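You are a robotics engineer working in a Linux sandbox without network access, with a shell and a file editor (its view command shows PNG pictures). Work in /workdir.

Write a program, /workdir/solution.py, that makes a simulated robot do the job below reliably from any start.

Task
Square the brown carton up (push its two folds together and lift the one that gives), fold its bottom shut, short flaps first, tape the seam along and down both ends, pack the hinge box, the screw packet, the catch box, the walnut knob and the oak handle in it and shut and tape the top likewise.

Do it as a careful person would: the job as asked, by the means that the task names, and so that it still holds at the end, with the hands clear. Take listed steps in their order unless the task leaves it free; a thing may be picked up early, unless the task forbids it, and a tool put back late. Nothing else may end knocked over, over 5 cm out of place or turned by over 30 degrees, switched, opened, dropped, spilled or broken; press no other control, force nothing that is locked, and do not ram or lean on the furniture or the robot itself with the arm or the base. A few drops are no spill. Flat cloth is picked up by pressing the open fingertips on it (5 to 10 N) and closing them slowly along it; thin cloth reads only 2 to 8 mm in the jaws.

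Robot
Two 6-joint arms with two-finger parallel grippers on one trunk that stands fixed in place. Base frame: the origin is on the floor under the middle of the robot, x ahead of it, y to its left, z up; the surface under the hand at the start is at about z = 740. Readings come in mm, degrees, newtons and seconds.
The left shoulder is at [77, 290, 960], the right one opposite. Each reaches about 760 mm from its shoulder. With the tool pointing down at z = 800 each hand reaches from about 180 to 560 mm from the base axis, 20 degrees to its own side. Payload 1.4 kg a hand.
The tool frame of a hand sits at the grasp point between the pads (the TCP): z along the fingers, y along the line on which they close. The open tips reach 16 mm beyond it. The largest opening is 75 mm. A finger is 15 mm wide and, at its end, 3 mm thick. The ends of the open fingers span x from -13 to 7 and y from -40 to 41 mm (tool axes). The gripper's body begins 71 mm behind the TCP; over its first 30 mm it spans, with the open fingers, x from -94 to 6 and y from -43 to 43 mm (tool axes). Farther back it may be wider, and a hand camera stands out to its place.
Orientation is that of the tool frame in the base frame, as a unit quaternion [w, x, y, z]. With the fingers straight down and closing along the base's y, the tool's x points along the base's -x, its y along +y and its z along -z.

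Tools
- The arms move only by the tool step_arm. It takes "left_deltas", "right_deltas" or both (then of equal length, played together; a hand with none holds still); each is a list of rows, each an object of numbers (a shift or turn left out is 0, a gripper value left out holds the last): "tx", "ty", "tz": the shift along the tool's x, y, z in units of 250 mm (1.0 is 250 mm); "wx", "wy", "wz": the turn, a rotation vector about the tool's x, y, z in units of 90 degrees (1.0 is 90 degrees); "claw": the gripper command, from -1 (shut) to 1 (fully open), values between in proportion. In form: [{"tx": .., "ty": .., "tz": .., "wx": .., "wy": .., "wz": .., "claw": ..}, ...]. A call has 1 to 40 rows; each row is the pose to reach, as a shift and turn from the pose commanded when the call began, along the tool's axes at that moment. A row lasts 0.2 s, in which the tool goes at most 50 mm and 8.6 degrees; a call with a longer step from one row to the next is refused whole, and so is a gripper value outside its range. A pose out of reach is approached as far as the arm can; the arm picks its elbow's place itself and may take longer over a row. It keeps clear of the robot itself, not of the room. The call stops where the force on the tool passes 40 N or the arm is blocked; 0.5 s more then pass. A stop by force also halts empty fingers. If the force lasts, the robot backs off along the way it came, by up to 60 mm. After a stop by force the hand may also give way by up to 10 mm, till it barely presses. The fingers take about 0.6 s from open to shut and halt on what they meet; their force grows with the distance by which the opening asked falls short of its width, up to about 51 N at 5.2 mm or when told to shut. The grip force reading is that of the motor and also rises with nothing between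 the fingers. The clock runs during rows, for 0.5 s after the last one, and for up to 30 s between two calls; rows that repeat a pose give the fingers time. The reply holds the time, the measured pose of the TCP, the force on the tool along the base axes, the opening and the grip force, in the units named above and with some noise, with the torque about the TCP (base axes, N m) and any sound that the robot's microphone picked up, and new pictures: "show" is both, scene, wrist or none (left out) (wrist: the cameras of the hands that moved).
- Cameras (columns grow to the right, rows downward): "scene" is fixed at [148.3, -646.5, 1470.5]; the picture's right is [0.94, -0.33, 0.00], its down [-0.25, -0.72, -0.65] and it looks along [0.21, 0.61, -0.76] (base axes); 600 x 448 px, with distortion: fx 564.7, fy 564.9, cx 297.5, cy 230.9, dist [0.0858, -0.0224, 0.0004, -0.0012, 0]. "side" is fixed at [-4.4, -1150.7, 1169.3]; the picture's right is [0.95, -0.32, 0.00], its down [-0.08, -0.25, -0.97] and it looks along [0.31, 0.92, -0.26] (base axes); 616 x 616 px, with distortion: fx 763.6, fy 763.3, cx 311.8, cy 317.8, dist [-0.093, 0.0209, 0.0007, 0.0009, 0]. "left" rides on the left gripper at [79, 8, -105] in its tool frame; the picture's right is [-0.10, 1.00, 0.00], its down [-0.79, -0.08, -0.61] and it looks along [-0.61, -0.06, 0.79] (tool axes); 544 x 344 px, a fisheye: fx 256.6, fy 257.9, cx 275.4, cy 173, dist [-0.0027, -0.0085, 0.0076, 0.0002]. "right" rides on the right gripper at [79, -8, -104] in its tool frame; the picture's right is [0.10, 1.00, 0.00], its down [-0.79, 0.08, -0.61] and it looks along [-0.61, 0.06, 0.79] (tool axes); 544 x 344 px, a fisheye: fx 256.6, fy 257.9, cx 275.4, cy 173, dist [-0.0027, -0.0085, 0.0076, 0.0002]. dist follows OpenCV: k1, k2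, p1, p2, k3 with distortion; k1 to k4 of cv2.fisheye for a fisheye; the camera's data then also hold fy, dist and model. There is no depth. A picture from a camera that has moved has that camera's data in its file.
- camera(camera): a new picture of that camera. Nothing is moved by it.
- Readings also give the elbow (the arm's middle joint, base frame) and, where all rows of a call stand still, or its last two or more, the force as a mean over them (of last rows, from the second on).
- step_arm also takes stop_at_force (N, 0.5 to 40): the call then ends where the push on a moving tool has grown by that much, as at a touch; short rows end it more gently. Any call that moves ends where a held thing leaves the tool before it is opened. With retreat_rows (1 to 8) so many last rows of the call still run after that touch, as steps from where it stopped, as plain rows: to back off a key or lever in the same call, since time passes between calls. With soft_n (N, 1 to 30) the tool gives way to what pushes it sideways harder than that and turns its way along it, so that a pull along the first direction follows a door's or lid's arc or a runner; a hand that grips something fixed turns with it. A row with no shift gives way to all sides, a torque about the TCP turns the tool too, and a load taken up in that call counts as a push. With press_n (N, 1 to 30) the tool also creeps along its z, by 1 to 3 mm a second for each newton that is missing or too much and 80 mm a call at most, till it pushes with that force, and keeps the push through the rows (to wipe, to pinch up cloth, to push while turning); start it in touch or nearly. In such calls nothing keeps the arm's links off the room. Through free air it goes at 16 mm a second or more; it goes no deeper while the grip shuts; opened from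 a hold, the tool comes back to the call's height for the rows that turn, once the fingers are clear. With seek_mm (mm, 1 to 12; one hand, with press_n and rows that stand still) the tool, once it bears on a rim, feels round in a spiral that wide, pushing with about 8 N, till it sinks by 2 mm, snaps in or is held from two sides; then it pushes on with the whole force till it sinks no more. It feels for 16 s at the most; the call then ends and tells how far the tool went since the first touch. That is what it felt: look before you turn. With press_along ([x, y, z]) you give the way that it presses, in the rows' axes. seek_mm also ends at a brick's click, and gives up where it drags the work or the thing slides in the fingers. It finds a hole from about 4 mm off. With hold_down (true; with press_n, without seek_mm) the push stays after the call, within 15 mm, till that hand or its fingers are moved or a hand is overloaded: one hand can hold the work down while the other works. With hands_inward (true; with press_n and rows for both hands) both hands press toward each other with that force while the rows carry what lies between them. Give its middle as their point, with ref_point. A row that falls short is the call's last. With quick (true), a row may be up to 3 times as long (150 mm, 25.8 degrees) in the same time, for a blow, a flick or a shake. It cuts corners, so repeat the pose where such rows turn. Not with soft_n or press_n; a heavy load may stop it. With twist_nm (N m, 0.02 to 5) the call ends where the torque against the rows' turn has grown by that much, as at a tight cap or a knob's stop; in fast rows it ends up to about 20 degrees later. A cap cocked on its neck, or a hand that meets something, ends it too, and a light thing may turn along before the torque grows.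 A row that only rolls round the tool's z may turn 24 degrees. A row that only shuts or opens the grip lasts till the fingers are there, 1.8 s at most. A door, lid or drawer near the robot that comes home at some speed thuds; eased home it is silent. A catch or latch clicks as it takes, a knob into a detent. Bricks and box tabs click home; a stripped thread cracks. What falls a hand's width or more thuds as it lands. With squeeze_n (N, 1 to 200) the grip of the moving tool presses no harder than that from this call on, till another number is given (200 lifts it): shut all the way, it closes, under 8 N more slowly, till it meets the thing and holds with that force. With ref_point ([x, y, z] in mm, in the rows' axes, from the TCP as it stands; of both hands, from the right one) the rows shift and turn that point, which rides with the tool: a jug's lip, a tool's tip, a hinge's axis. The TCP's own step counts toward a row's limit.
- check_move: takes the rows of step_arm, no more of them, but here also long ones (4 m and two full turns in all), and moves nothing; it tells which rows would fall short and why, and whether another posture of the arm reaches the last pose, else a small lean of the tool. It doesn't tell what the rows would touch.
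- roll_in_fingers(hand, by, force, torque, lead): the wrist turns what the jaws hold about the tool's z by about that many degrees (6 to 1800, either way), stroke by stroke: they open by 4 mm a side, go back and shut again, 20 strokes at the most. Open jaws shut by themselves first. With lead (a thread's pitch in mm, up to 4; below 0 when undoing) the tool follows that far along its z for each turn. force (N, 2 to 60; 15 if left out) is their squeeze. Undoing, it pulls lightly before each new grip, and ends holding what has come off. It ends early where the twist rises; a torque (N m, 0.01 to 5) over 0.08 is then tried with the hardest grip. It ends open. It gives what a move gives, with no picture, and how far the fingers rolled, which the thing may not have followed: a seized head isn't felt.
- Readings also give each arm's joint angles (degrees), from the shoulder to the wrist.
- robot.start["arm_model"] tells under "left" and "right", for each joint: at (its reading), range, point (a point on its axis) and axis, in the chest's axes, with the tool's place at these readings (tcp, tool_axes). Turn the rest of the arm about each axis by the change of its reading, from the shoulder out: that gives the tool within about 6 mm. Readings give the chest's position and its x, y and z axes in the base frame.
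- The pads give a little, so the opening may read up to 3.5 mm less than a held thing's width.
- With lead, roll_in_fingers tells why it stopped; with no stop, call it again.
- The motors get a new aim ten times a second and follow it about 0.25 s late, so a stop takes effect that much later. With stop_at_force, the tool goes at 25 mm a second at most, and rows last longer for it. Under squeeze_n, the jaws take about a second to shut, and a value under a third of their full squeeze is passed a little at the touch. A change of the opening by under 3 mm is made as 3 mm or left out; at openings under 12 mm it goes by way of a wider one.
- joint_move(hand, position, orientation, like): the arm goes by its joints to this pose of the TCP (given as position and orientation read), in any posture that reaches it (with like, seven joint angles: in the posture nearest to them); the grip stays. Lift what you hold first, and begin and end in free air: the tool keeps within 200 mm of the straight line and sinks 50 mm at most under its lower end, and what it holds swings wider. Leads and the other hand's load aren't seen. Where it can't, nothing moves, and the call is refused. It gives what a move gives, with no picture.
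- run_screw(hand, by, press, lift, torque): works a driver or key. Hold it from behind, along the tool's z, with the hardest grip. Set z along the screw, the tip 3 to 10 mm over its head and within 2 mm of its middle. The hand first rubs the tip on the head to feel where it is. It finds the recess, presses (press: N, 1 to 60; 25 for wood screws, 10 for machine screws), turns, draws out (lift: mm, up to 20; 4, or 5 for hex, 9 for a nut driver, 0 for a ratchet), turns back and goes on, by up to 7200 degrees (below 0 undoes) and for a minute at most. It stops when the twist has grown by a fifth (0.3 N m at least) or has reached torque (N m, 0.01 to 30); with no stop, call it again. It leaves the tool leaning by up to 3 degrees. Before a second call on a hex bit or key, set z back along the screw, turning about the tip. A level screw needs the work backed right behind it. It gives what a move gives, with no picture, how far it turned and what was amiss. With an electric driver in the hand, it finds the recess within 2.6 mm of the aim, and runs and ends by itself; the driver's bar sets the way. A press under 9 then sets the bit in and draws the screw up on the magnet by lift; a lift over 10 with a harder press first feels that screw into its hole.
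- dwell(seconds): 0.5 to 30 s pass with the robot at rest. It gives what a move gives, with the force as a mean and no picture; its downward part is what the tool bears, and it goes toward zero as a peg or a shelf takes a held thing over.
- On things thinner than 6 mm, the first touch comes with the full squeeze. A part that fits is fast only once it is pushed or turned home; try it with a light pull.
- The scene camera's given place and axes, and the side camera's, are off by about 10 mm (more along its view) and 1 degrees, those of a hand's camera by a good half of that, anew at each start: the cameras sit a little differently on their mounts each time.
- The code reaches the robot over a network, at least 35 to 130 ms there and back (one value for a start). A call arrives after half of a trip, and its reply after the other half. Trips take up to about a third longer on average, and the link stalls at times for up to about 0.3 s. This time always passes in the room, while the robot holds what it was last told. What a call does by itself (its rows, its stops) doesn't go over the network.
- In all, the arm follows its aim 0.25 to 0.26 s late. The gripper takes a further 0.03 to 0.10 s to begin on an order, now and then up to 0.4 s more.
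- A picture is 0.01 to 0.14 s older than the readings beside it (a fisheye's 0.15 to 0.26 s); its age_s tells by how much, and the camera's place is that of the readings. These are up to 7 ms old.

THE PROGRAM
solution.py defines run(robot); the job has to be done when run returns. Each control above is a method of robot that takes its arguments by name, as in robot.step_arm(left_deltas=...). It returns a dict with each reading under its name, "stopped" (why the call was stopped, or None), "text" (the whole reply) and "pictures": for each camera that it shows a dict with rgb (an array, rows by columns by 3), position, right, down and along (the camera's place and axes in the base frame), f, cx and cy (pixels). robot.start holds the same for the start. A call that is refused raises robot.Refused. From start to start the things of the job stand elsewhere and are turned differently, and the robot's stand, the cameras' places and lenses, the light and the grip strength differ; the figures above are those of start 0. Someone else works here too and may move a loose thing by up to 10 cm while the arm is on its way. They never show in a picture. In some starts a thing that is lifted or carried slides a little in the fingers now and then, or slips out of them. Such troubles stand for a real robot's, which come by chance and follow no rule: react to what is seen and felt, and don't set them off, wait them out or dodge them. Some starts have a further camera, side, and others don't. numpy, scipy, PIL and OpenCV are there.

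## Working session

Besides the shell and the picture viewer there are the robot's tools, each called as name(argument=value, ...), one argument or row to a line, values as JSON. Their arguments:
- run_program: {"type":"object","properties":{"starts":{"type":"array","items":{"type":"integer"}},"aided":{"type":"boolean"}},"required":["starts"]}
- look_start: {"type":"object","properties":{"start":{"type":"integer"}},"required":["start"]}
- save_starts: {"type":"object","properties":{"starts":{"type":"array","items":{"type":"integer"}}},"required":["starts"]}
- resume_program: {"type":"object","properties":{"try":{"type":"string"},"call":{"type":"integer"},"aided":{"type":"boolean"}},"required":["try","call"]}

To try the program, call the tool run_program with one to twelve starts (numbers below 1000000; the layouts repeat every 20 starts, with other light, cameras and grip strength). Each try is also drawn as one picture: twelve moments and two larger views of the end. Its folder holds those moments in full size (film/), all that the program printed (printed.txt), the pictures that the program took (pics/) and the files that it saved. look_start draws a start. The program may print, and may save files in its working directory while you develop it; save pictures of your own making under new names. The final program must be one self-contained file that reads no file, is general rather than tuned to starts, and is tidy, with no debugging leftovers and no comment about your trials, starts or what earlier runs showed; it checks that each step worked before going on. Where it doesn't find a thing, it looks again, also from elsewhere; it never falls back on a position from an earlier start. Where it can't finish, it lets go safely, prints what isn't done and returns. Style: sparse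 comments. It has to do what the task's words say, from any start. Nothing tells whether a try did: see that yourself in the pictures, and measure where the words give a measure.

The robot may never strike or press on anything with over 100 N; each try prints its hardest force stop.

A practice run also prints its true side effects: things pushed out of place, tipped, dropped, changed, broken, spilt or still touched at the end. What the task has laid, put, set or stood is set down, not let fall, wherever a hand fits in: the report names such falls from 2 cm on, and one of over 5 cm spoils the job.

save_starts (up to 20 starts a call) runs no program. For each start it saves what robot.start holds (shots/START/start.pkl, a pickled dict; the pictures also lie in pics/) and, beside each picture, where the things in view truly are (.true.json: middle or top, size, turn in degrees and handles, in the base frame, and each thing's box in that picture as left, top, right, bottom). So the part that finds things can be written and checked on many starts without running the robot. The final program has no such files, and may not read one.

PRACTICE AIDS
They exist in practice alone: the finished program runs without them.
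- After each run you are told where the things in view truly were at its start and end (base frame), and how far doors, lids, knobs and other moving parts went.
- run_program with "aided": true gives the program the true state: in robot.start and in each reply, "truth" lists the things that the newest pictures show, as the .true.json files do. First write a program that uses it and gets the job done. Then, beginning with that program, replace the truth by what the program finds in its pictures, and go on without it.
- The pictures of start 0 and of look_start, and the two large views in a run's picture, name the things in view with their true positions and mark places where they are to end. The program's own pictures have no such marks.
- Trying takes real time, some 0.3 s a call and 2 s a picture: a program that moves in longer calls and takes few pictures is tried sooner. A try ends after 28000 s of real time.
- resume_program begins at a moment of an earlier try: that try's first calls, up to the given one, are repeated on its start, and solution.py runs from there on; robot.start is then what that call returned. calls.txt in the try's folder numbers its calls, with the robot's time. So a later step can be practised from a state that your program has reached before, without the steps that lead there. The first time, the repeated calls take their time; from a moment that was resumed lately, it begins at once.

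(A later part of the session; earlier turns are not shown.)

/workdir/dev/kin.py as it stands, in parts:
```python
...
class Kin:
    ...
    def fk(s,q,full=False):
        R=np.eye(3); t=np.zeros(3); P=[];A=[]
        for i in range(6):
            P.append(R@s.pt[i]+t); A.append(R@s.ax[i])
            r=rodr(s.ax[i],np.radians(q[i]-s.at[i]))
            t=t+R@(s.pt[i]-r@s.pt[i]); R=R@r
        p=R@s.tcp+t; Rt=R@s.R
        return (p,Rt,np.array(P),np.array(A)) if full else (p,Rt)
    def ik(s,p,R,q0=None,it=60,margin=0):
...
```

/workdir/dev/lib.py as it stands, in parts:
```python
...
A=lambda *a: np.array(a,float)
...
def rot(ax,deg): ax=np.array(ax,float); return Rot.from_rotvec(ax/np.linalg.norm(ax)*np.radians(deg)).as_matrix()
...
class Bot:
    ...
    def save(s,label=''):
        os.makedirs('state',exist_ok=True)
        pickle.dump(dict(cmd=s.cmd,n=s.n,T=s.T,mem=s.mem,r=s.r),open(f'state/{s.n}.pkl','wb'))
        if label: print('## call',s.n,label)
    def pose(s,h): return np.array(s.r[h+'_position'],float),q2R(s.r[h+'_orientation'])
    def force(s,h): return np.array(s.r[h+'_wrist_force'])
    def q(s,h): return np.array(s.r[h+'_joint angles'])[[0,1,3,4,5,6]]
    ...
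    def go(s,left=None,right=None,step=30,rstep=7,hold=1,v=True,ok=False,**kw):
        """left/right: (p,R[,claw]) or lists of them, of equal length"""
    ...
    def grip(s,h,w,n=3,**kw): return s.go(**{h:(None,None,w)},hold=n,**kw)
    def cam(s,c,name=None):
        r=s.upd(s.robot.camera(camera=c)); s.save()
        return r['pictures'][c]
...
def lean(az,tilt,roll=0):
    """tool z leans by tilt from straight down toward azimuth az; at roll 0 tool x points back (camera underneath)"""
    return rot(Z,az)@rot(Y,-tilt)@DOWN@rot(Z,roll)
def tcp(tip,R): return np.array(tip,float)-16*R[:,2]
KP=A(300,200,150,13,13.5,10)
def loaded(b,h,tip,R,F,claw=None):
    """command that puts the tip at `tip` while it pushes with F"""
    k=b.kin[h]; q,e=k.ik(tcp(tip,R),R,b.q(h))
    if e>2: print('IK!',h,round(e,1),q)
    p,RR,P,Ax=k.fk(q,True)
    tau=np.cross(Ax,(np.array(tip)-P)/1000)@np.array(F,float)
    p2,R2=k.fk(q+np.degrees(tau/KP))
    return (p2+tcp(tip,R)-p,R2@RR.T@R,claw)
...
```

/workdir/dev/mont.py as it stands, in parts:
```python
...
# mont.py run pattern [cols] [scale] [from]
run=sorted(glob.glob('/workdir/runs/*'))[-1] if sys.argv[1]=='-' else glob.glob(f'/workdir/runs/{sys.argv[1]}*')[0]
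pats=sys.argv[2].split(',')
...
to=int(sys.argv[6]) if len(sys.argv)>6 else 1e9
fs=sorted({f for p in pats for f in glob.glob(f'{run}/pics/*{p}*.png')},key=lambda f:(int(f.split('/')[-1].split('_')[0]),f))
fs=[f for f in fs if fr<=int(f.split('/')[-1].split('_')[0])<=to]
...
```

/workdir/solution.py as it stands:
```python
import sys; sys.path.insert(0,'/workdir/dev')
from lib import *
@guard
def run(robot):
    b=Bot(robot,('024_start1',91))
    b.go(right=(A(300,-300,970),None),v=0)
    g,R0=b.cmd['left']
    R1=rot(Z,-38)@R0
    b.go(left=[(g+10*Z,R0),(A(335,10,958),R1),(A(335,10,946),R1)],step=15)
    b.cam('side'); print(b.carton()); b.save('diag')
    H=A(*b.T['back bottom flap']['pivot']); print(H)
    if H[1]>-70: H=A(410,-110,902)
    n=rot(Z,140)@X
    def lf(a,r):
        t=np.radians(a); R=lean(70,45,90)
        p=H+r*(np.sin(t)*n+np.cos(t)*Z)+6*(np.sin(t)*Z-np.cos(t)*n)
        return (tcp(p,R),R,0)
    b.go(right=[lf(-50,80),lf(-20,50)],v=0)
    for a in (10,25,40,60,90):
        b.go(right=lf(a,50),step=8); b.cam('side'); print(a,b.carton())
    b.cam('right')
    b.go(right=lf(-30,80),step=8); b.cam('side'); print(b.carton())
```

View /workdir/start0/pics/000_scene.png

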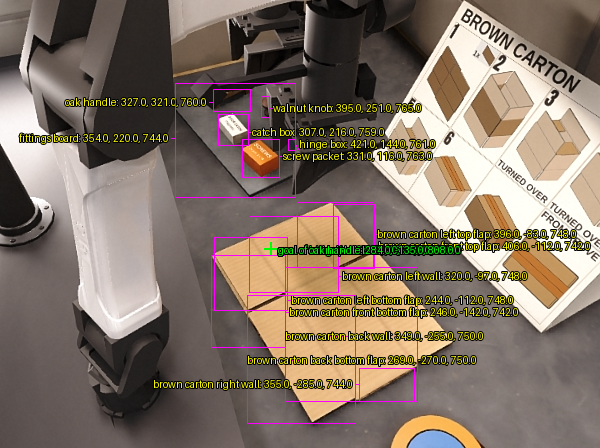

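View /workdir/start0/pics/000_side.png

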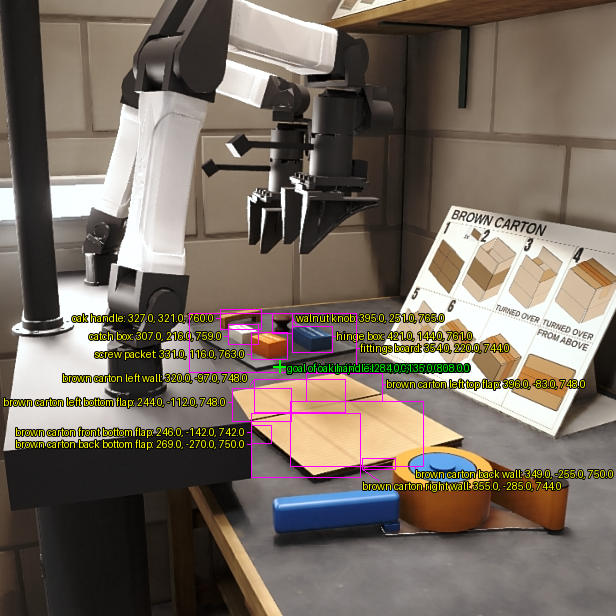

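```bash
cd /workdir; python dev/mont.py 014 002_right,004_right,014_right,016_side 2 1; cat runs/014_start0/printed.txt | cut -c1-600; cat runs/015_start0/solution.py; ls v
```

```text
/workdir/runs/014_start0 4 (688, 1088, 3)
1 jm r p[ 330.1 -481.   960.5] e[ 0.1 -1.   0.5] er[-0.1  0.1 -0.1] F[-1.6  0.5 -1.3] o75.0 g0.0 q[-31  21  85  75  90 -24] 
3 go r p[ 429.9 -495.2  900.9] e[-0.1 -0.2  0.9] er[-0.4 -0.1  0.1] F[-2.9  1.  -0.4] o75.0 g0.1 q[-26  45  60  75  90 -19] 
{'name': 'blue tape gun', 'centre': [329.0, -476.0, 769.0], 'size': [307.0, 125.0, 58.0], 'yaw': -7.0, 'tilt': 0, 'foot_top_z': [740.0, 798.0], 'handles': [[234.0, -482.0, 769.0]]}
5 go r p[ 257.8 -484.5  889.2] e[-1.   0.5  0.2] er[-0.1  0.6 -0.2] F[ 0.7  0.4 -0.3] o75.0 g0.0 q[-38  12 113  56  90 -31] 
7 go r p[ 258.4 -485.1  762.8] e[-0.4 -0.1 -0.2] er[-0.4  0.3  0.1] F[-0.3 -0.4  0.3] o75.0 g0.1 q[-38  28 125  27  90 -31] 
9 go r p[ 258.7 -486.9  763.1] e[-0.1 -1.9  0.1] er[-0.8  0.2 -0.2] F[0.  0.6 2.3] o22.1 g50.7 q[-38  28 125  27  91 -31] 
11 go r p[ 255.9 -484.   887.6] e[-2.9  1.  -1.4] er[-0.   1.2 -0.3] F[-0.7 -0.1 -5.4] o22.1 g51.0 q[-38  12 113  56  91 -31] 
{'name': 'blue tape gun', 'centre': [329.0, -466.0, 891.0], 'size': [307.0, 125.0, 58.0], 'yaw': -8.0, 'tilt': 2, 'foot_top_z': [855.0, 926.0], 'handles': [[234.0, -471.0, 894.0]]}
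13 go r p[ 288.1 -233.2  859.1] e[-1.9 -3.2 -0.9] er[-0.9  0.5 -0.4] F[-1.7 -0.1 -4.2] o22.1 g50.9 q[ 22   8 125  48  91 -30] 
{'name': 'blue tape gun', 'centre': [315.0, -173.0, 864.0], 'size': [307.0, 125.0, 58.0], 'yaw': 52.0, 'tilt': 2, 'foot_top_z': [828.0, 899.0], 'handles': [[271.0, -257.0, 867.0]]}
import sys; sys.path.insert(0,'/workdir/dev')
from lib import *
def run(robot):
    b=Bot(robot,('014_start0',15))
    b.go(right=(A(300,-200,820),down(85))); b.cam('side'); g=b.T['blue tape gun']; print(g)
    head=A(*g['centre'])+rot(Z,g['yaw'])@A(135,-40,25)
    for R in (down(-10),down(-70),lean(-60,35)):
        b.go(left=(head-R@A(35,0,38),R,75)); b.cam('left')
    b.go(left=(A(330,200,900),down(0)))
    b.go(right=(A(300,-200,860),down(120))); b.cam('side'); g=b.T['blue tape gun']; print(g)
    head=A(*g['centre'])+rot(Z,g['yaw'])@A(135,-40,0)
    R=lean(-120,45); b.go(left=(head-R@A(35,0,50),R,75)); b.cam('left')
a.png
all_scene.png
all_side.png
m.png
```

View /workdir/v/m.png

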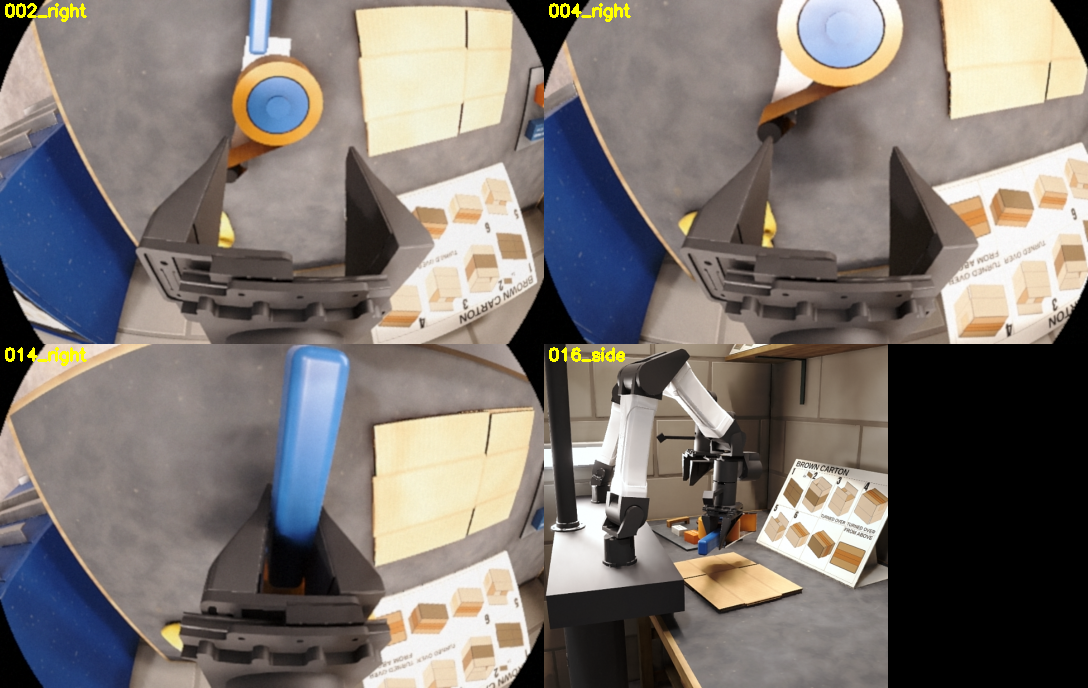

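```bash
cd /workdir; python dev/mont.py 015 _left 2 1; ls runs/015_start0/pics
```

```text
/workdir/runs/015_start0 5 (1032, 1088, 3)
018_left.json
018_left.png
020_side.json
020_side.png
023_left.json
023_left.png
025_left.json
025_left.png
027_left.json
027_left.png
031_side.json
031_side.png
033_left.json
033_left.png
```

View /workdir/v/m.png

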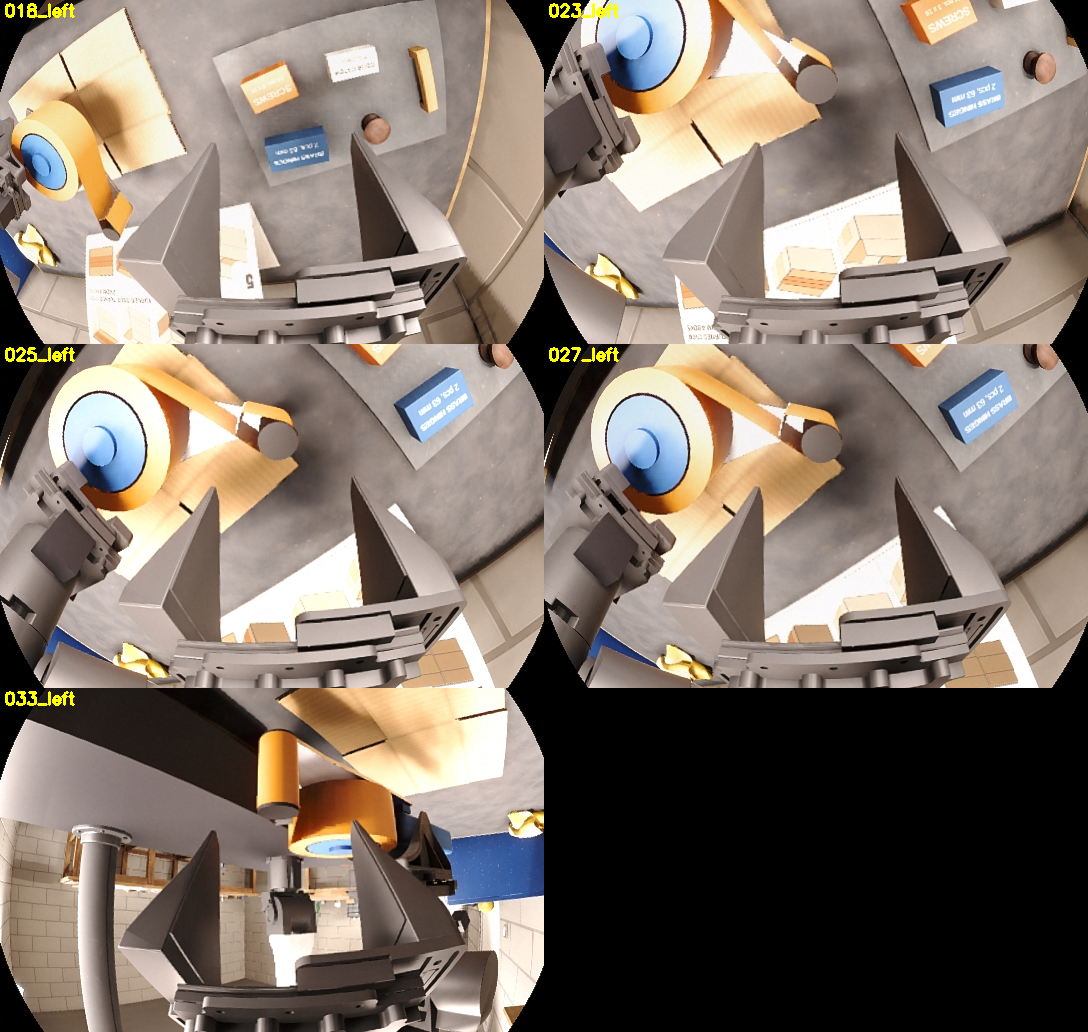

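```bash
cd /workdir; cat > solution.py <<'E'
import sys; sys.path.insert(0,'/workdir/dev')
from lib import *
@guard
def run(robot):
    b=Bot(robot)
    gy=-7; G=rot(Z,gy); Gc=A(329,-476,769)
    RG=lean(0,38,0); pg=A(-62,-17.5,-4)
    R=G@RG; p=Gc+G@pg
    b.go(right=[(p+A(0,0,150),R,60),(p+A(0,0,50),R,60)],v=0); b.cam('right')
    b.go(right=(p,R,60),step=15); b.grip('right',0); b.cam('side')
    b.go(right=(p+A(0,0,150),R)); b.cam('side'); print(b.T.get('blue tape gun'))
    b.save('gun')
    def gun(c,e,az=180):
        t=rot(Z,az)@X; e=np.radians(e)
        x=-np.cos(e)*t-np.sin(e)*Z; y=-np.sin(e)*t+np.cos(e)*Z
        M=np.column_stack([x,y,np.cross(x,y)])
        return (np.array(c)+M@(pg-A(138,-50,0)),M@RG)
    RL=lean(-70,30,0)
    b.go(left=(tcp(A(330,-60,800),RL),RL,0),v=0)
    b.go(left=loaded(b,'left',A(330,-60,752),RL,-14*Z),step=10)
    b.go(right=[gun(A(430,-170,850),45),gun(A(420,-170,810),45)]); b.cam('side'); b.cam('left'); b.cam('scene')
    print(b.T.get('blue tape gun'))
    b.save('over')
    b.go(right=gun(A(420,-170,745),45),step=5,stop_at_force=8); b.cam('side'); print(b.T.get('blue tape gun'))
    b.save('touch')
E
python dev/dry.py 0
```

```text
1 go r [ 265. -486.  815.] q[-52   0 152   0  64 -38] 
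3 go r [ 265. -486.  765.] q[-52  14 155 -18  64 -38] 
4 go r [ 265. -486.  765.] q[-52  14 155 -18  64 -38] 
6 go r [ 265. -486.  915.] q[-52 -16 137  30  64 -38] 
None
## call 7 gun
8 go l [327. -52. 814.] q[ 51  31 107  13  81 -17] 
9 go l [305. -21. 742.] q[ 51  39 111  10  81 -17] 
10 go r [ 302. -166.  974.] q[ -7 -19 154   8  33  81] 
None
## call 13 over
14 go r [ 302. -166.  909.] q[ -7  -3 162 -17  33  81] 
None
## call 15 touch
```

run_program(
  starts=[0],
  aided=true,
)

```text
start 0: the program ran to its end; ended at 23 s after 15 calls; force stops 0; side effects: fit gun is still touched; picture: runs/028_start0/film.png
truly, at the start (base frame, mm): brown carton middle [326.0, -127.0, 742.0], turned -79.0 degrees; hinge box middle [421.0, 144.0, 761.0], turned -81.0 degrees; brown carton inside top [284.0, -135.0, 808.0], turned -79.0 degrees; screw packet middle [331.0, 116.0, 763.0], turned -70.0 degrees; catch box middle [307.0, 216.0, 759.0], turned -77.0 degrees; walnut knob middle [395.0, 251.0, 765.0], turned -165.0 degrees; oak handle middle [327.0, 321.0, 760.0], turned -159.0 degrees; fittings board middle [354.0, 220.0, 744.0], turned -165.0 degrees; brown carton left wall middle [320.0, -97.0, 748.0], turned to 2.0 degrees (shut 90.0, open 0.0); brown carton left bottom flap middle [244.0, -112.0, 748.0], turned to 0.0 degrees (shut 90.0, open 0.0); brown carton front bottom flap middle [246.0, -142.0, 742.0], turned to 0.0 degrees (shut 90.0, open 0.0); brown carton back wall middle [349.0, -255.0, 750.0], turned to 178.0 degrees (shut 90.0, open 0.0); brown carton back bottom flap middle [269.0, -270.0, 750.0], turned to 0.0 degrees (shut 90.0, open 0.0); brown carton left top flap middle [396.0, -83.0, 748.0], turned to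 0.0 degrees (shut 90.0, open 0.0); brown carton front top flap middle [406.0, -112.0, 742.0], turned to 0.0 degrees (shut 90.0, open 0.0); brown carton right wall middle [355.0, -285.0, 744.0], turned to 2.0 degrees (shut 90.0, open 0.0)
truly, at the end (base frame, mm): brown carton middle [326.0, -127.0, 742.0], turned -79.0 degrees; hinge box middle [421.0, 144.0, 761.0], turned -81.0 degrees; brown carton inside top [284.0, -135.0, 809.0], turned -79.0 degrees; screw packet middle [331.0, 116.0, 763.0], turned -70.0 degrees; catch box middle [307.0, 216.0, 759.0], turned -77.0 degrees; walnut knob middle [395.0, 251.0, 765.0], turned -165.0 degrees; oak handle middle [327.0, 321.0, 760.0], turned -159.0 degrees; brown carton left wall middle [320.0, -97.0, 748.0], turned to 2.0 degrees (shut 90.0, open 0.0); blue tape gun middle [360.0, -177.0, 895.0], turned 2.0 degrees; brown carton left top flap middle [396.0, -83.0, 748.0], turned to 0.0 degrees (shut 90.0, open 0.0); brown carton left bottom flap middle [244.0, -112.0, 748.0], turned to 0.0 degrees (shut 90.0, open 0.0); brown carton front top flap middle [406.0, -112.0, 742.0], turned to 0.0 degrees (shut 90.0, open 0.0); brown carton front bottom flap middle [246.0, -142.0, 742.0], turned to 0.0 degrees (shut 90.0, open 0.0); brown carton back wall middle [349.0, -255.0, 750.0], turned to 178.0 degrees (shut 90.0, open 0.0); brown carton back bottom flap middle [269.0, -270.0, 750.0], turned to 0.0 degrees (shut 90.0, open 0.0); brown carton right wall middle [355.0, -285.0, 744.0], turned to 2.0 degrees (shut 90.0, open 0.0)
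truly, parts that move: brown carton left wall turns from 90 (shut) to 0 (open) degrees: 2 at the start, 2 to 2 on the way, 2 at the end; brown carton left bottom flap turns from 90 (shut) to 0 (open) degrees: 0 at the start, 0 to 0 on the way, 0 at the end; brown carton front bottom flap turns from 90 (shut) to 0 (open) degrees: 0 at the start, 0 to 0 on the way, 0 at the end; brown carton back wall turns from 90 (shut) to 0 (open) degrees: 178 at the start, 178 to 178 on the way, 178 at the end; brown carton back bottom flap turns from 90 (shut) to 0 (open) degrees: 0 at the start, 0 to 0 on the way, 0 at the end; brown carton left top flap turns from 90 (shut) to 0 (open) degrees: 0 at the start, 0 to 0 on the way, 0 at the end; brown carton front top flap turns from 90 (shut) to 0 (open) degrees: 0 at the start, 0 to 0 on the way, 0 at the end; brown carton right wall turns from 90 (shut) to 0 (open) degrees: 2 at the start, 2 to 2 on the way, 2 at the end
3 go r p[ 265.  -485.4  765.4] e[-0.3  0.4  0.4] er[ 0.1 -0.   0. ] F[-0.7  0.1  1. ] o60.0 g0.1 q[-52  14 155 -17  64 -38] 
4 go r p[ 264.3 -488.4  765.1] e[-1.  -2.6  0.1] er[-1.   0.4 -0. ] F[0.  0.3 1.7] o21.9 g51.0 q[-52  14 155 -18  65 -39] 
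6 go r p[ 255.2 -482.   907.7] e[-10.1   3.8  -7.3] er[ 0.4  3.1 -0.8] F[ 0.7 -0.1 -4.8] o21.9 g51.0 q[-52 -16 138  31  67 -38] 
{'name': 'blue tape gun', 'centre': [318.0, -461.0, 910.0], 'size': [307.0, 125.0, 58.0], 'yaw': -7.0, 'tilt': 5, 'foot_top_z': [871.0, 949.0], 'handles': [[223.0, -467.0, 912.0]]}
## call 7 gun
9 go l p[308.4 -27.3 755.7] e[ 3.2 -6.2 13.8] er[-1.2 -0.6 -0.1] F[-2.6  5.4 34.3] o0.0 g36.3 q[ 51  37 110  11  81 -17] 
10 go r p[ 300.8 -168.2  965. ] e[-0.8 -2.2 -9.4] er[-1.5  3.4 -2. ] F[ 1.5 -0.7 -3.4] o21.9 g51.0 q[ -7 -19 154  10  36  82] 
{'name': 'blue tape gun', 'centre': [352.0, -181.0, 932.0], 'size': [307.0, 125.0, 58.0], 'yaw': -2.0, 'tilt': 90, 'foot_top_z': [774.0, 1090.0], 'handles': [[278.0, -178.0, 993.0]]}
## call 13 over
14 go r p[ 304.  -166.2  919.9] e[ 2.4 -0.2 10.5] er[-0.7 -4.6  1.1] F[ 1.   1.  -2.4] o21.9 g51.1 q[ -7  -5 162 -17  33  79] stopped in row 14 (right hand): the force on the tool changed by as much as was asked; the commanded pose now lies on the row's line, as far along as the tool got
{'name': 'blue tape gun', 'centre': [360.0, -177.0, 895.0], 'size': [307.0, 125.0, 58.0], 'yaw': 2.0, 'tilt': 91, 'foot_top_z': [746.0, 1044.0], 'handles': [[279.0, -179.0, 944.0]]}
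## call 15 touch
```

```bash
cd /workdir; python dev/mont.py - _side,_left,_scene 3 1 3
```

```text
/workdir/runs/028_start0 6 (688, 1349, 3)
```

View /workdir/v/m.png

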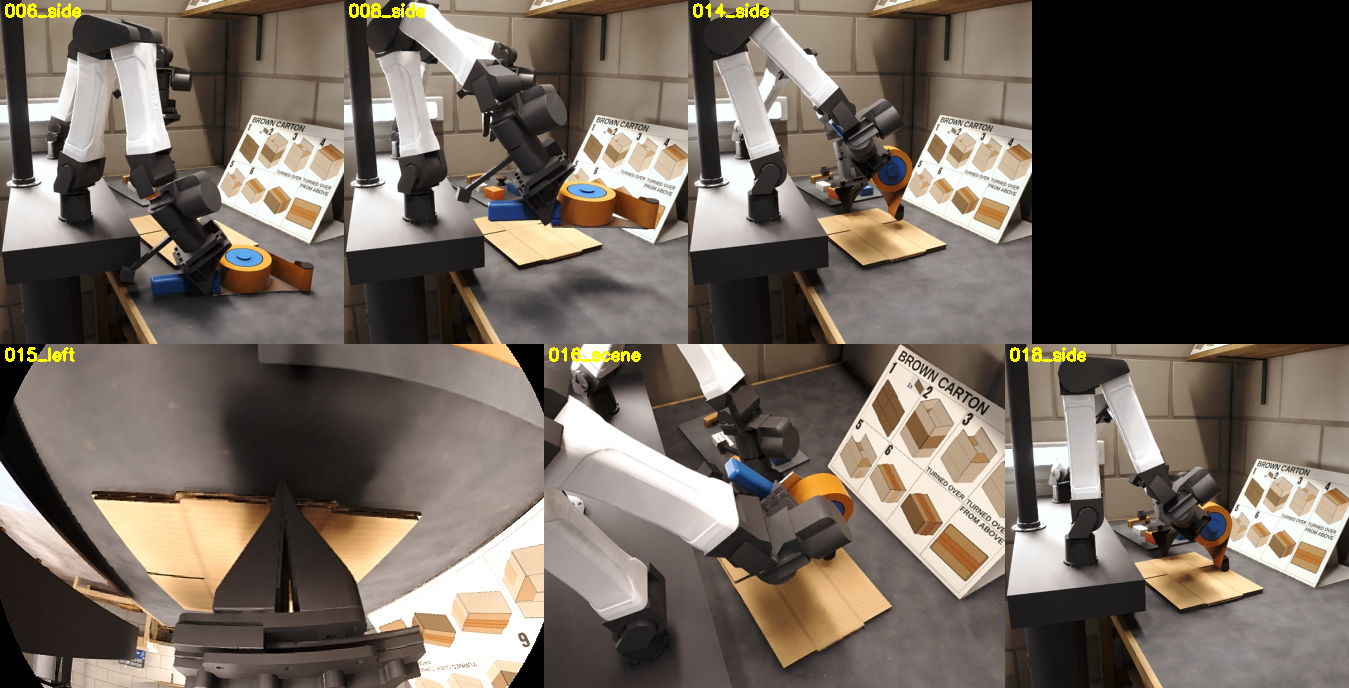

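```bash
cd /workdir; cat >> dev/lib.py <<'E'

RG=lean(0,38,0); PG=A(-62,-17.5,-4)
def gunM(e,az=180):
    t=rot(Z,az)@X; e=np.radians(e)
    x=-np.cos(e)*t-np.sin(e)*Z; y=-np.sin(e)*t+np.cos(e)*Z
    return np.column_stack([x,y,np.cross(x,y)])
def gunpose(b,c,e,az=180,F=(0,0,0),h='right'):
    """command that puts the roller centre at c, pushing with F, gun weight compensated"""
    M=gunM(e,az); p=np.array(c)+M@(PG-A(138,-50,0)); R=M@RG
    k=b.kin[h]; q,er=k.ik(p,R,b.q(h))
    if er>2: print('IK!',h,round(er,1),q)
    p1,R1,P,Ax=k.fk(q,True); cg=np.array(c)+M@(A(20,0,0)-A(138,-50,0))
    tau=np.cross(Ax,(np.array(c)-P)/1000)@np.array(F,float)+np.cross(Ax,(cg-P)/1000)@A(0,0,4.5)
    p2,R2=k.fk(q+np.degrees(tau/KP))
    return (p2+p-p1,R2@R1.T@R)
def roller(b,h='right'):
    p,R=b.pose(h); M=R@RG.T; return p-M@(PG-A(138,-50,0))
E
cat > solution.py <<'E'
import sys; sys.path.insert(0,'/workdir/dev')
from lib import *
@guard
def run(robot):
    b=Bot(robot,('028_start0',13))
    RL=lean(-70,30,0)
    b.go(left=[(tcp(A(325,-50,790),RL),RL,0),(tcp(A(335,-85,780),RL),RL,0),(tcp(A(335,-85,752),RL),RL,0)],v=0)
    b.go(left=loaded(b,'left',A(335,-85,752),RL,-12*Z),step=10)
    def st(s):
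        b.cam('side'); g=b.T.get('blue tape gun'); print(s,roller(b),b.force('right'),g['centre'],g['foot_top_z'],b.T['brown carton']['centre'],sorted(b.fresh-{k for k in b.fresh if 'flap' in k or 'wall' in k}))
    b.go(right=gunpose(b,A(420,-180,790),50),v=0); st('above')
    b.go(right=gunpose(b,A(420,-180,760),50),v=0,step=8); st('touch')
    b.go(right=gunpose(b,A(420,-180,760),50,F=-5*Z),v=0,step=8); st('press')
    for x in (400,380,350):
        b.go(right=gunpose(b,A(x,-180,760),50,F=-5*Z-2*X),step=8); st(x)
    b.cam('scene'); b.save('laid')
E
python dev/dry.py 0 2>&1 | tail -5
```

```text
24 go r [ 268. -174.  929.] q[-11 -15 160  13  32  76] 
380 [ 353.2 -175.4  745.6] [-0.2  0.6 -0.2] [352.0, -181.0, 932.0] [774.0, 1090.0] [326.0, -127.0, 742.0] []
26 go r [ 238. -174.  930.] q[-13 -24 164  21  31  72] 
350 [ 323.7 -175.5  745.9] [-0.2  0.6 -0.2] [352.0, -181.0, 932.0] [774.0, 1090.0] [326.0, -127.0, 742.0] []
## call 28 laid
```

resume_program(
  try="028_start0",
  call=13,
  aided=true,
)

```text
start 0: the program ran to its end; ended at 32 s after 15 calls; force stops 0; side effects: fit carton left is still touched; fit gun is still touched; picture: runs/029_start0/film.png
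truly, at the start (base frame, mm): brown carton middle [326.0, -127.0, 742.0], turned -79.0 degrees; hinge box middle [421.0, 144.0, 761.0], turned -81.0 degrees; brown carton inside top [284.0, -135.0, 808.0], turned -79.0 degrees; screw packet middle [331.0, 116.0, 763.0], turned -70.0 degrees; catch box middle [307.0, 216.0, 759.0], turned -77.0 degrees; walnut knob middle [395.0, 251.0, 765.0], turned -165.0 degrees; oak handle middle [327.0, 321.0, 760.0], turned -159.0 degrees; fittings board middle [354.0, 220.0, 744.0], turned -165.0 degrees; brown carton left wall middle [320.0, -97.0, 748.0], turned to 2.0 degrees (shut 90.0, open 0.0); brown carton left bottom flap middle [244.0, -112.0, 748.0], turned to 0.0 degrees (shut 90.0, open 0.0); brown carton front bottom flap middle [246.0, -142.0, 742.0], turned to 0.0 degrees (shut 90.0, open 0.0); brown carton back wall middle [349.0, -255.0, 750.0], turned to 178.0 degrees (shut 90.0, open 0.0); brown carton back bottom flap middle [269.0, -270.0, 750.0], turned to 0.0 degrees (shut 90.0, open 0.0); brown carton left top flap middle [396.0, -83.0, 748.0], turned to 0.0 degrees (shut 90.0, open 0.0); brown carton front top flap middle [406.0, -112.0, 742.0], turned to 0.0 degrees (shut 90.0, open 0.0); brown carton right wall middle [355.0, -285.0, 744.0], turned to 2.0 degrees (shut 90.0, open 0.0)
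truly, at the end (base frame, mm): brown carton middle [326.0, -127.0, 742.0], turned -79.0 degrees; hinge box middle [421.0, 144.0, 761.0], turned -81.0 degrees; brown carton inside top [284.0, -135.0, 808.0], turned -79.0 degrees; screw packet middle [331.0, 116.0, 763.0], turned -70.0 degrees; catch box middle [307.0, 216.0, 759.0], turned -77.0 degrees; walnut knob middle [395.0, 251.0, 765.0], turned -165.0 degrees; oak handle middle [327.0, 321.0, 760.0], turned -159.0 degrees; brown carton left wall middle [320.0, -98.0, 748.0], turned to 2.1 degrees (shut 90.0, open 0.0); brown carton left top flap middle [396.0, -84.0, 748.0], turned to 0.0 degrees (shut 90.0, open 0.0); blue tape gun middle [294.0, -181.0, 906.0], turned 5.0 degrees; brown carton front top flap middle [406.0, -113.0, 742.0], turned to 0.1 degrees (shut 90.0, open 0.0); brown carton left bottom flap middle [244.0, -112.0, 748.0], turned to 0.0 degrees (shut 90.0, open 0.0); brown carton front bottom flap middle [246.0, -142.0, 742.0], turned to 0.0 degrees (shut 90.0, open 0.0); brown carton back wall middle [349.0, -255.0, 750.0], turned to 178.0 degrees (shut 90.0, open 0.0); brown carton back top flap middle [429.0, -240.0, 750.0], turned to 0.5 degrees (shut 90.0, open 0.0); brown carton back bottom flap middle [269.0, -270.0, 750.0], turned to 0.0 degrees (shut 90.0, open 0.0)
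truly, parts that move: brown carton left wall turns from 90 (shut) to 0 (open) degrees: 2 at the start, 2 to 2.1 on the way, 2.1 at the end; brown carton left bottom flap turns from 90 (shut) to 0 (open) degrees: 0 at the start, 0 to 0 on the way, 0 at the end; brown carton front bottom flap turns from 90 (shut) to 0 (open) degrees: 0 at the start, 0 to 0 on the way, 0 at the end; brown carton back wall turns from 90 (shut) to 0 (open) degrees: 178 at the start, 178 to 178 on the way, 178 at the end; brown carton back bottom flap turns from 90 (shut) to 0 (open) degrees: 0 at the start, 0 to 0 on the way, 0 at the end; brown carton left top flap turns from 90 (shut) to 0 (open) degrees: 0 at the start, 0 to 0 on the way, 0 at the end; brown carton front top flap turns from 90 (shut) to 0 (open) degrees: 0 at the start, 0 to 0.1 on the way, 0.1 at the end; brown carton right wall turns from 90 (shut) to 0 (open) degrees: 2 at the start, 2 to 2 on the way, 2 at the end
15 go l p[326.9 -73.3 763.7] e[ 13.2 -23.5  20.3] er[-5.5 -2.6 -0.3] F[-2.3  3.6 27.4] o0.0 g36.4 q[ 52  41 103   8  81 -15] 
above [ 425.5 -181.8  794.5] [-1.2  1.2 -3. ] [370.0, -188.0, 935.0] [776.0, 1094.0] [326.0, -127.0, 742.0] ['blue tape gun', 'brown carton', 'catch box', 'hinge box', 'inside', 'oak handle', 'screw packet', 'walnut knob']
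touch [ 424.6 -181.4  764.6] [ 0.2  1.  -3. ] [370.0, -188.0, 906.0] [747.0, 1064.0] [326.0, -127.0, 742.0] ['blue tape gun', 'brown carton', 'catch box', 'hinge box', 'inside', 'oak handle', 'screw packet', 'walnut knob']
press [ 423.8 -181.4  762.3] [ 0.6 -0.7  2.5] [370.0, -188.0, 905.0] [746.0, 1064.0] [326.0, -127.0, 742.0] ['blue tape gun', 'brown carton', 'catch box', 'hinge box', 'inside', 'oak handle', 'screw packet', 'walnut knob']
22 go r p[ 293.4 -174.9  936.1] e[ 5.5 -0.7  6.8] er[-0.1 -5.5  1.8] F[ 2.7 -1.2  3.5] o21.9 g51.1 q[-10 -10 156   7  31  75] 
400 [ 395.7 -173.4  761.2] [ 2.7 -1.2  3.5] [345.0, -184.0, 906.0] [746.0, 1066.0] [326.0, -127.0, 742.0] ['blue tape gun', 'brown carton', 'catch box', 'hinge box', 'inside', 'oak handle', 'screw packet', 'walnut knob']
24 go r p[ 272.3 -174.1  936.7] e[4.3 0.1 7.3] er[ 0.4 -5.1  1.7] F[ 1.8 -0.4  3.3] o21.9 g50.9 q[-11 -15 159  11  30  73] 
380 [ 373.5 -171.2  761.2] [ 1.8 -0.4  3.3] [325.0, -182.0, 906.0] [746.0, 1067.0] [326.0, -127.0, 742.0] ['blue tape gun', 'brown carton', 'catch box', 'hinge box', 'inside', 'oak handle', 'screw packet', 'walnut knob']
26 go r p[ 242.  -172.9  936.6] e[3.6 1.2 6.8] er[ 0.3 -5.   1.7] F[-1.2  0.1  4.2] o21.9 g50.4 q[-13 -24 164  18  29  70] 
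350 [ 343.1 -170.7  761. ] [-1.2  0.1  4.2] [294.0, -181.0, 906.0] [746.0, 1067.0] [326.0, -127.0, 742.0] ['blue tape gun', 'brown carton', 'catch box', 'hinge box', 'inside', 'oak handle', 'screw packet', 'walnut knob']
## call 28 laid
```

```bash
cd /workdir; python dev/mont.py - _side,_left,_scene 4 1 14
```

```text
/workdir/runs/029_start0 8 (688, 1493, 3)
```

View /workdir/v/m.png

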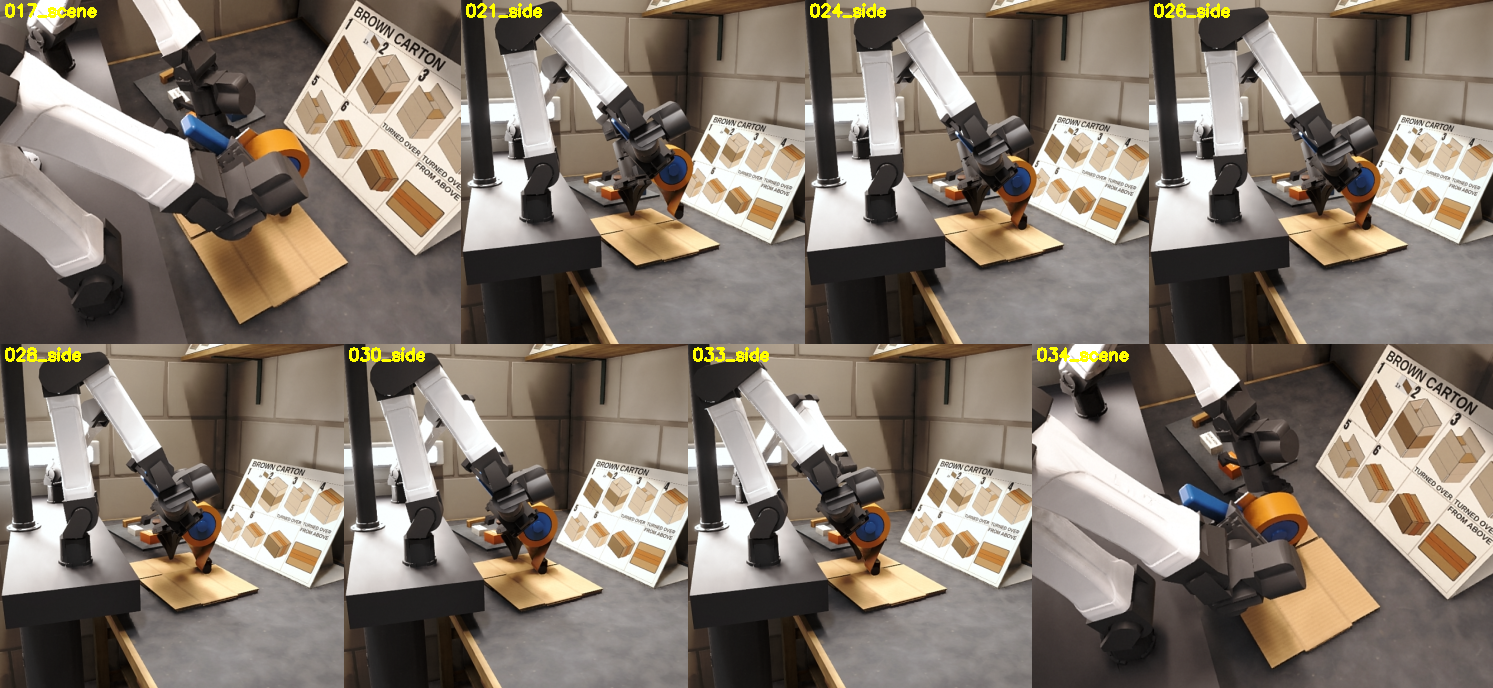

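```bash
cd /workdir; cat > dev/crop.py <<'E'
import sys,glob,cv2,numpy as np
# crop.py run pats x0 y0 x1 y1 scale cols [from to]
a=sys.argv
run=sorted(glob.glob('/workdir/runs/*'))[-1] if a[1]=='-' else glob.glob(f'/workdir/runs/{a[1]}*')[0]
x0,y0,x1,y1=map(int,a[3:7]); sc=float(a[7]); cols=int(a[8]); fr=int(a[9]) if len(a)>9 else 1; to=int(a[10]) if len(a)>10 else 1e9
fs=sorted({f for p in a[2].split(',') for f in glob.glob(f'{run}/pics/*{p}*.png')},key=lambda f:(int(f.split('/')[-1].split('_')[0]),f))
fs=[f for f in fs if fr<=int(f.split('/')[-1].split('_')[0])<=to]
ims=[]
for f in fs:
    im=cv2.resize(cv2.imread(f)[y0:y1,x0:x1],None,fx=sc,fy=sc,interpolation=cv2.INTER_CUBIC if sc>1 else cv2.INTER_AREA)
    cv2.putText(im,f.split('/')[-1][:3],(2,14),0,0.5,(0,255,255),2); ims.append(im)
while len(ims)%cols: ims.append(ims[0]*0)
out=np.vstack([np.hstack(ims[i:i+cols]) for i in range(0,len(ims),cols)])
cv2.imwrite('/workdir/v/m.png',out); print(run,len(fs),out.shape)
E
python dev/crop.py - _side 240 340 460 480 2.5 2 26; cat runs/029_start0/calls.txt | tail -20 | cut -c1-200
```

```text
/workdir/runs/029_start0 4 (700, 1100, 3)
9 15.0 s step_arm
10 18.9 s step_arm
11 19.0 s camera
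12 19.1 s camera
13 19.1 s camera
14 21.1 s step_arm
15 22.9 s step_arm
16 23.9 s step_arm
17 23.9 s camera
18 25.5 s step_arm
19 25.6 s camera
20 26.8 s step_arm
21 26.9 s camera
22 28.4 s step_arm
23 28.5 s camera
24 29.9 s step_arm
25 30.0 s camera
26 31.6 s step_arm
27 31.7 s camera
28 31.7 s camera
```

View /workdir/v/m.png

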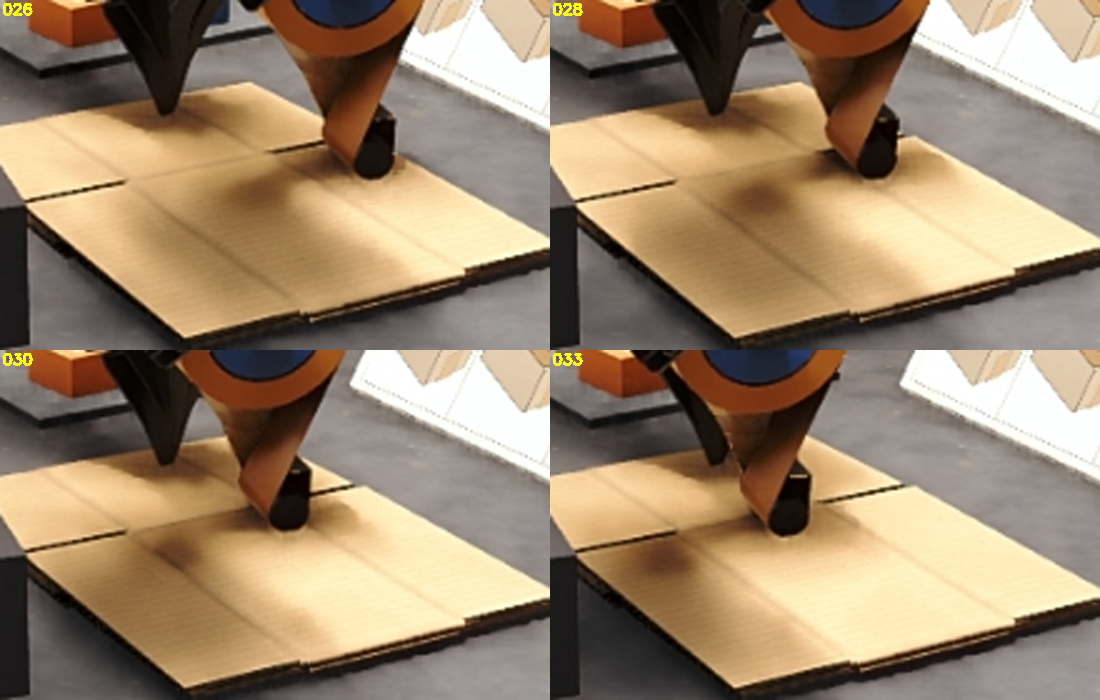

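```bash
cd /workdir; cat > solution.py <<'E'
import sys; sys.path.insert(0,'/workdir/dev')
from lib import *
@guard
def run(robot):
    b=Bot(robot,('029_start0',28))
    def st(s):
        b.cam('side'); g=b.T.get('blue tape gun'); print(s,roller(b),b.force('right'),g['centre'],g['foot_top_z'],b.T['brown carton']['centre'])
    b.go(right=[gunpose(b,A(350,-180,790),50),gunpose(b,A(420,-180,790),30),gunpose(b,A(420,-180,760),30)],v=0,step=15); st('touch')
    b.go(right=gunpose(b,A(420,-180,760),30,F=-14*Z),step=8,hold=8); st('press')
    for x in (390,350):
        b.go(right=gunpose(b,A(x,-180,760),30,F=-14*Z-2*X),step=8); st(x)
    b.go(right=gunpose(b,A(340,-180,800),50),step=8); st('up')
    b.go(right=gunpose(b,A(400,-180,800),70),step=8)
    b.go(right=gunpose(b,A(400,-180,760),70),step=8)
    b.go(right=gunpose(b,A(400,-180,760),70,F=-14*Z),step=8,hold=8); st('press')
    b.go(right=gunpose(b,A(340,-180,760),70,F=-14*Z),step=8); st('drag')
    b.go(right=gunpose(b,A(340,-180,790),70),step=8); st('up')
E
python dev/dry.py 0 2>&1 | grep -E "INF|ABORT|IK"
```

```text
IK! right 17.1 [-13.2   8.  175.  -53.1  27.2  75.5]
INFEASIBLE right -14.6 [(6, array([-13, -22, 171, -14,  25,  73]))] [-13   7 175 -55  25  75] [ 264.  -174.9  897.4]
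ABORT
```

resume_program(
  try="029_start0",
  call=28,
  aided=true,
)

```text
start 0: the program ran to its end; ended at 32 s after 0 calls; force stops 0; side effects: fit carton left is still touched; fit gun is still touched; picture: runs/030_start0/film.png
truly, at the start (base frame, mm): brown carton middle [326.0, -127.0, 742.0], turned -79.0 degrees; hinge box middle [421.0, 144.0, 761.0], turned -81.0 degrees; brown carton inside top [284.0, -135.0, 808.0], turned -79.0 degrees; screw packet middle [331.0, 116.0, 763.0], turned -70.0 degrees; catch box middle [307.0, 216.0, 759.0], turned -77.0 degrees; walnut knob middle [395.0, 251.0, 765.0], turned -165.0 degrees; oak handle middle [327.0, 321.0, 760.0], turned -159.0 degrees; fittings board middle [354.0, 220.0, 744.0], turned -165.0 degrees; brown carton left wall middle [320.0, -97.0, 748.0], turned to 2.0 degrees (shut 90.0, open 0.0); brown carton left bottom flap middle [244.0, -112.0, 748.0], turned to 0.0 degrees (shut 90.0, open 0.0); brown carton front bottom flap middle [246.0, -142.0, 742.0], turned to 0.0 degrees (shut 90.0, open 0.0); brown carton back wall middle [349.0, -255.0, 750.0], turned to 178.0 degrees (shut 90.0, open 0.0); brown carton back bottom flap middle [269.0, -270.0, 750.0], turned to 0.0 degrees (shut 90.0, open 0.0); brown carton left top flap middle [396.0, -83.0, 748.0], turned to 0.0 degrees (shut 90.0, open 0.0); brown carton front top flap middle [406.0, -112.0, 742.0], turned to 0.0 degrees (shut 90.0, open 0.0); brown carton right wall middle [355.0, -285.0, 744.0], turned to 2.0 degrees (shut 90.0, open 0.0)
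truly, at the end (base frame, mm): brown carton middle [326.0, -127.0, 742.0], turned -79.0 degrees; hinge box middle [421.0, 144.0, 761.0], turned -81.0 degrees; brown carton inside top [284.0, -135.0, 808.0], turned -79.0 degrees; screw packet middle [331.0, 116.0, 763.0], turned -70.0 degrees; catch box middle [307.0, 216.0, 759.0], turned -77.0 degrees; walnut knob middle [395.0, 251.0, 765.0], turned -165.0 degrees; oak handle middle [327.0, 321.0, 760.0], turned -159.0 degrees; brown carton left wall middle [320.0, -98.0, 748.0], turned to 2.1 degrees (shut 90.0, open 0.0); brown carton left top flap middle [396.0, -84.0, 748.0], turned to 0.0 degrees (shut 90.0, open 0.0); blue tape gun middle [294.0, -181.0, 906.0], turned 5.0 degrees; brown carton front top flap middle [406.0, -113.0, 742.0], turned to 0.1 degrees (shut 90.0, open 0.0); brown carton left bottom flap middle [244.0, -112.0, 748.0], turned to 0.0 degrees (shut 90.0, open 0.0); brown carton front bottom flap middle [246.0, -142.0, 742.0], turned to 0.0 degrees (shut 90.0, open 0.0); brown carton back wall middle [349.0, -255.0, 750.0], turned to 178.0 degrees (shut 90.0, open 0.0); brown carton back top flap middle [429.0, -240.0, 750.0], turned to 0.5 degrees (shut 90.0, open 0.0); brown carton back bottom flap middle [269.0, -270.0, 750.0], turned to 0.0 degrees (shut 90.0, open 0.0)
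truly, parts that move: brown carton left wall turns from 90 (shut) to 0 (open) degrees: 2 at the start, 2 to 2.1 on the way, 2.1 at the end; brown carton left bottom flap turns from 90 (shut) to 0 (open) degrees: 0 at the start, 0 to 0 on the way, 0 at the end; brown carton front bottom flap turns from 90 (shut) to 0 (open) degrees: 0 at the start, 0 to 0 on the way, 0 at the end; brown carton back wall turns from 90 (shut) to 0 (open) degrees: 178 at the start, 178 to 178 on the way, 178 at the end; brown carton back bottom flap turns from 90 (shut) to 0 (open) degrees: 0 at the start, 0 to 0 on the way, 0 at the end; brown carton left top flap turns from 90 (shut) to 0 (open) degrees: 0 at the start, 0 to 0 on the way, 0 at the end; brown carton front top flap turns from 90 (shut) to 0 (open) degrees: 0 at the start, 0 to 0.1 on the way, 0.1 at the end; brown carton right wall turns from 90 (shut) to 0 (open) degrees: 2 at the start, 2 to 2 on the way, 2 at the end
IK! right 17.1 [-13.2   8.  175.  -53.1  27.2  75.5]
INFEASIBLE right -14.6 [(6, array([-13, -22, 171, -14,  25,  73]))] [-13   7 175 -55  25  75] [ 264.  -174.9  897.4]
ABORT
```

```bash
cd /workdir; python dev/crop.py - _side 200 300 460 480 1.3 4 36
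```

```text
Traceback (most recent call last):
  File "/workdir/dev/crop.py", line 13, in <module>
    out=np.vstack([np.hstack(ims[i:i+cols]) for i in range(0,len(ims),cols)])
ValueError: need at least one array to concatenate
```

View /workdir/v/m.png

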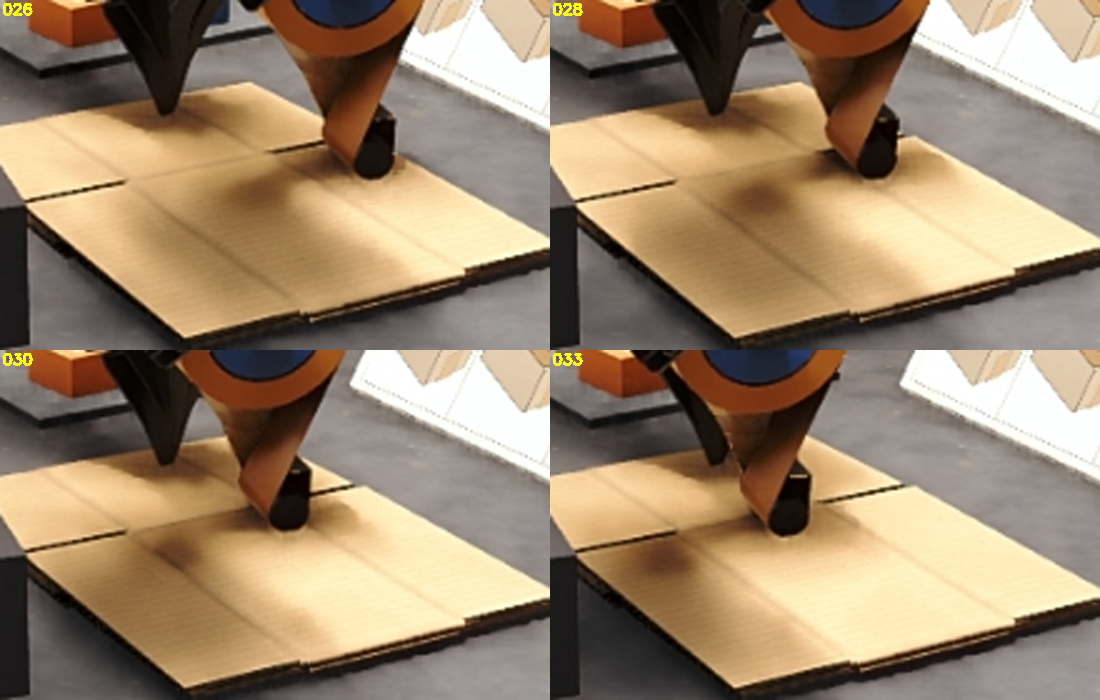

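```bash
cd /workdir; sed -i 's/,30)/,48)/g; s/,30,F/,48,F/g' solution.py; python dev/dry.py 0 2>&1 | grep -E "INF|ABORT|IK"; echo ok
```

```text
ok
```

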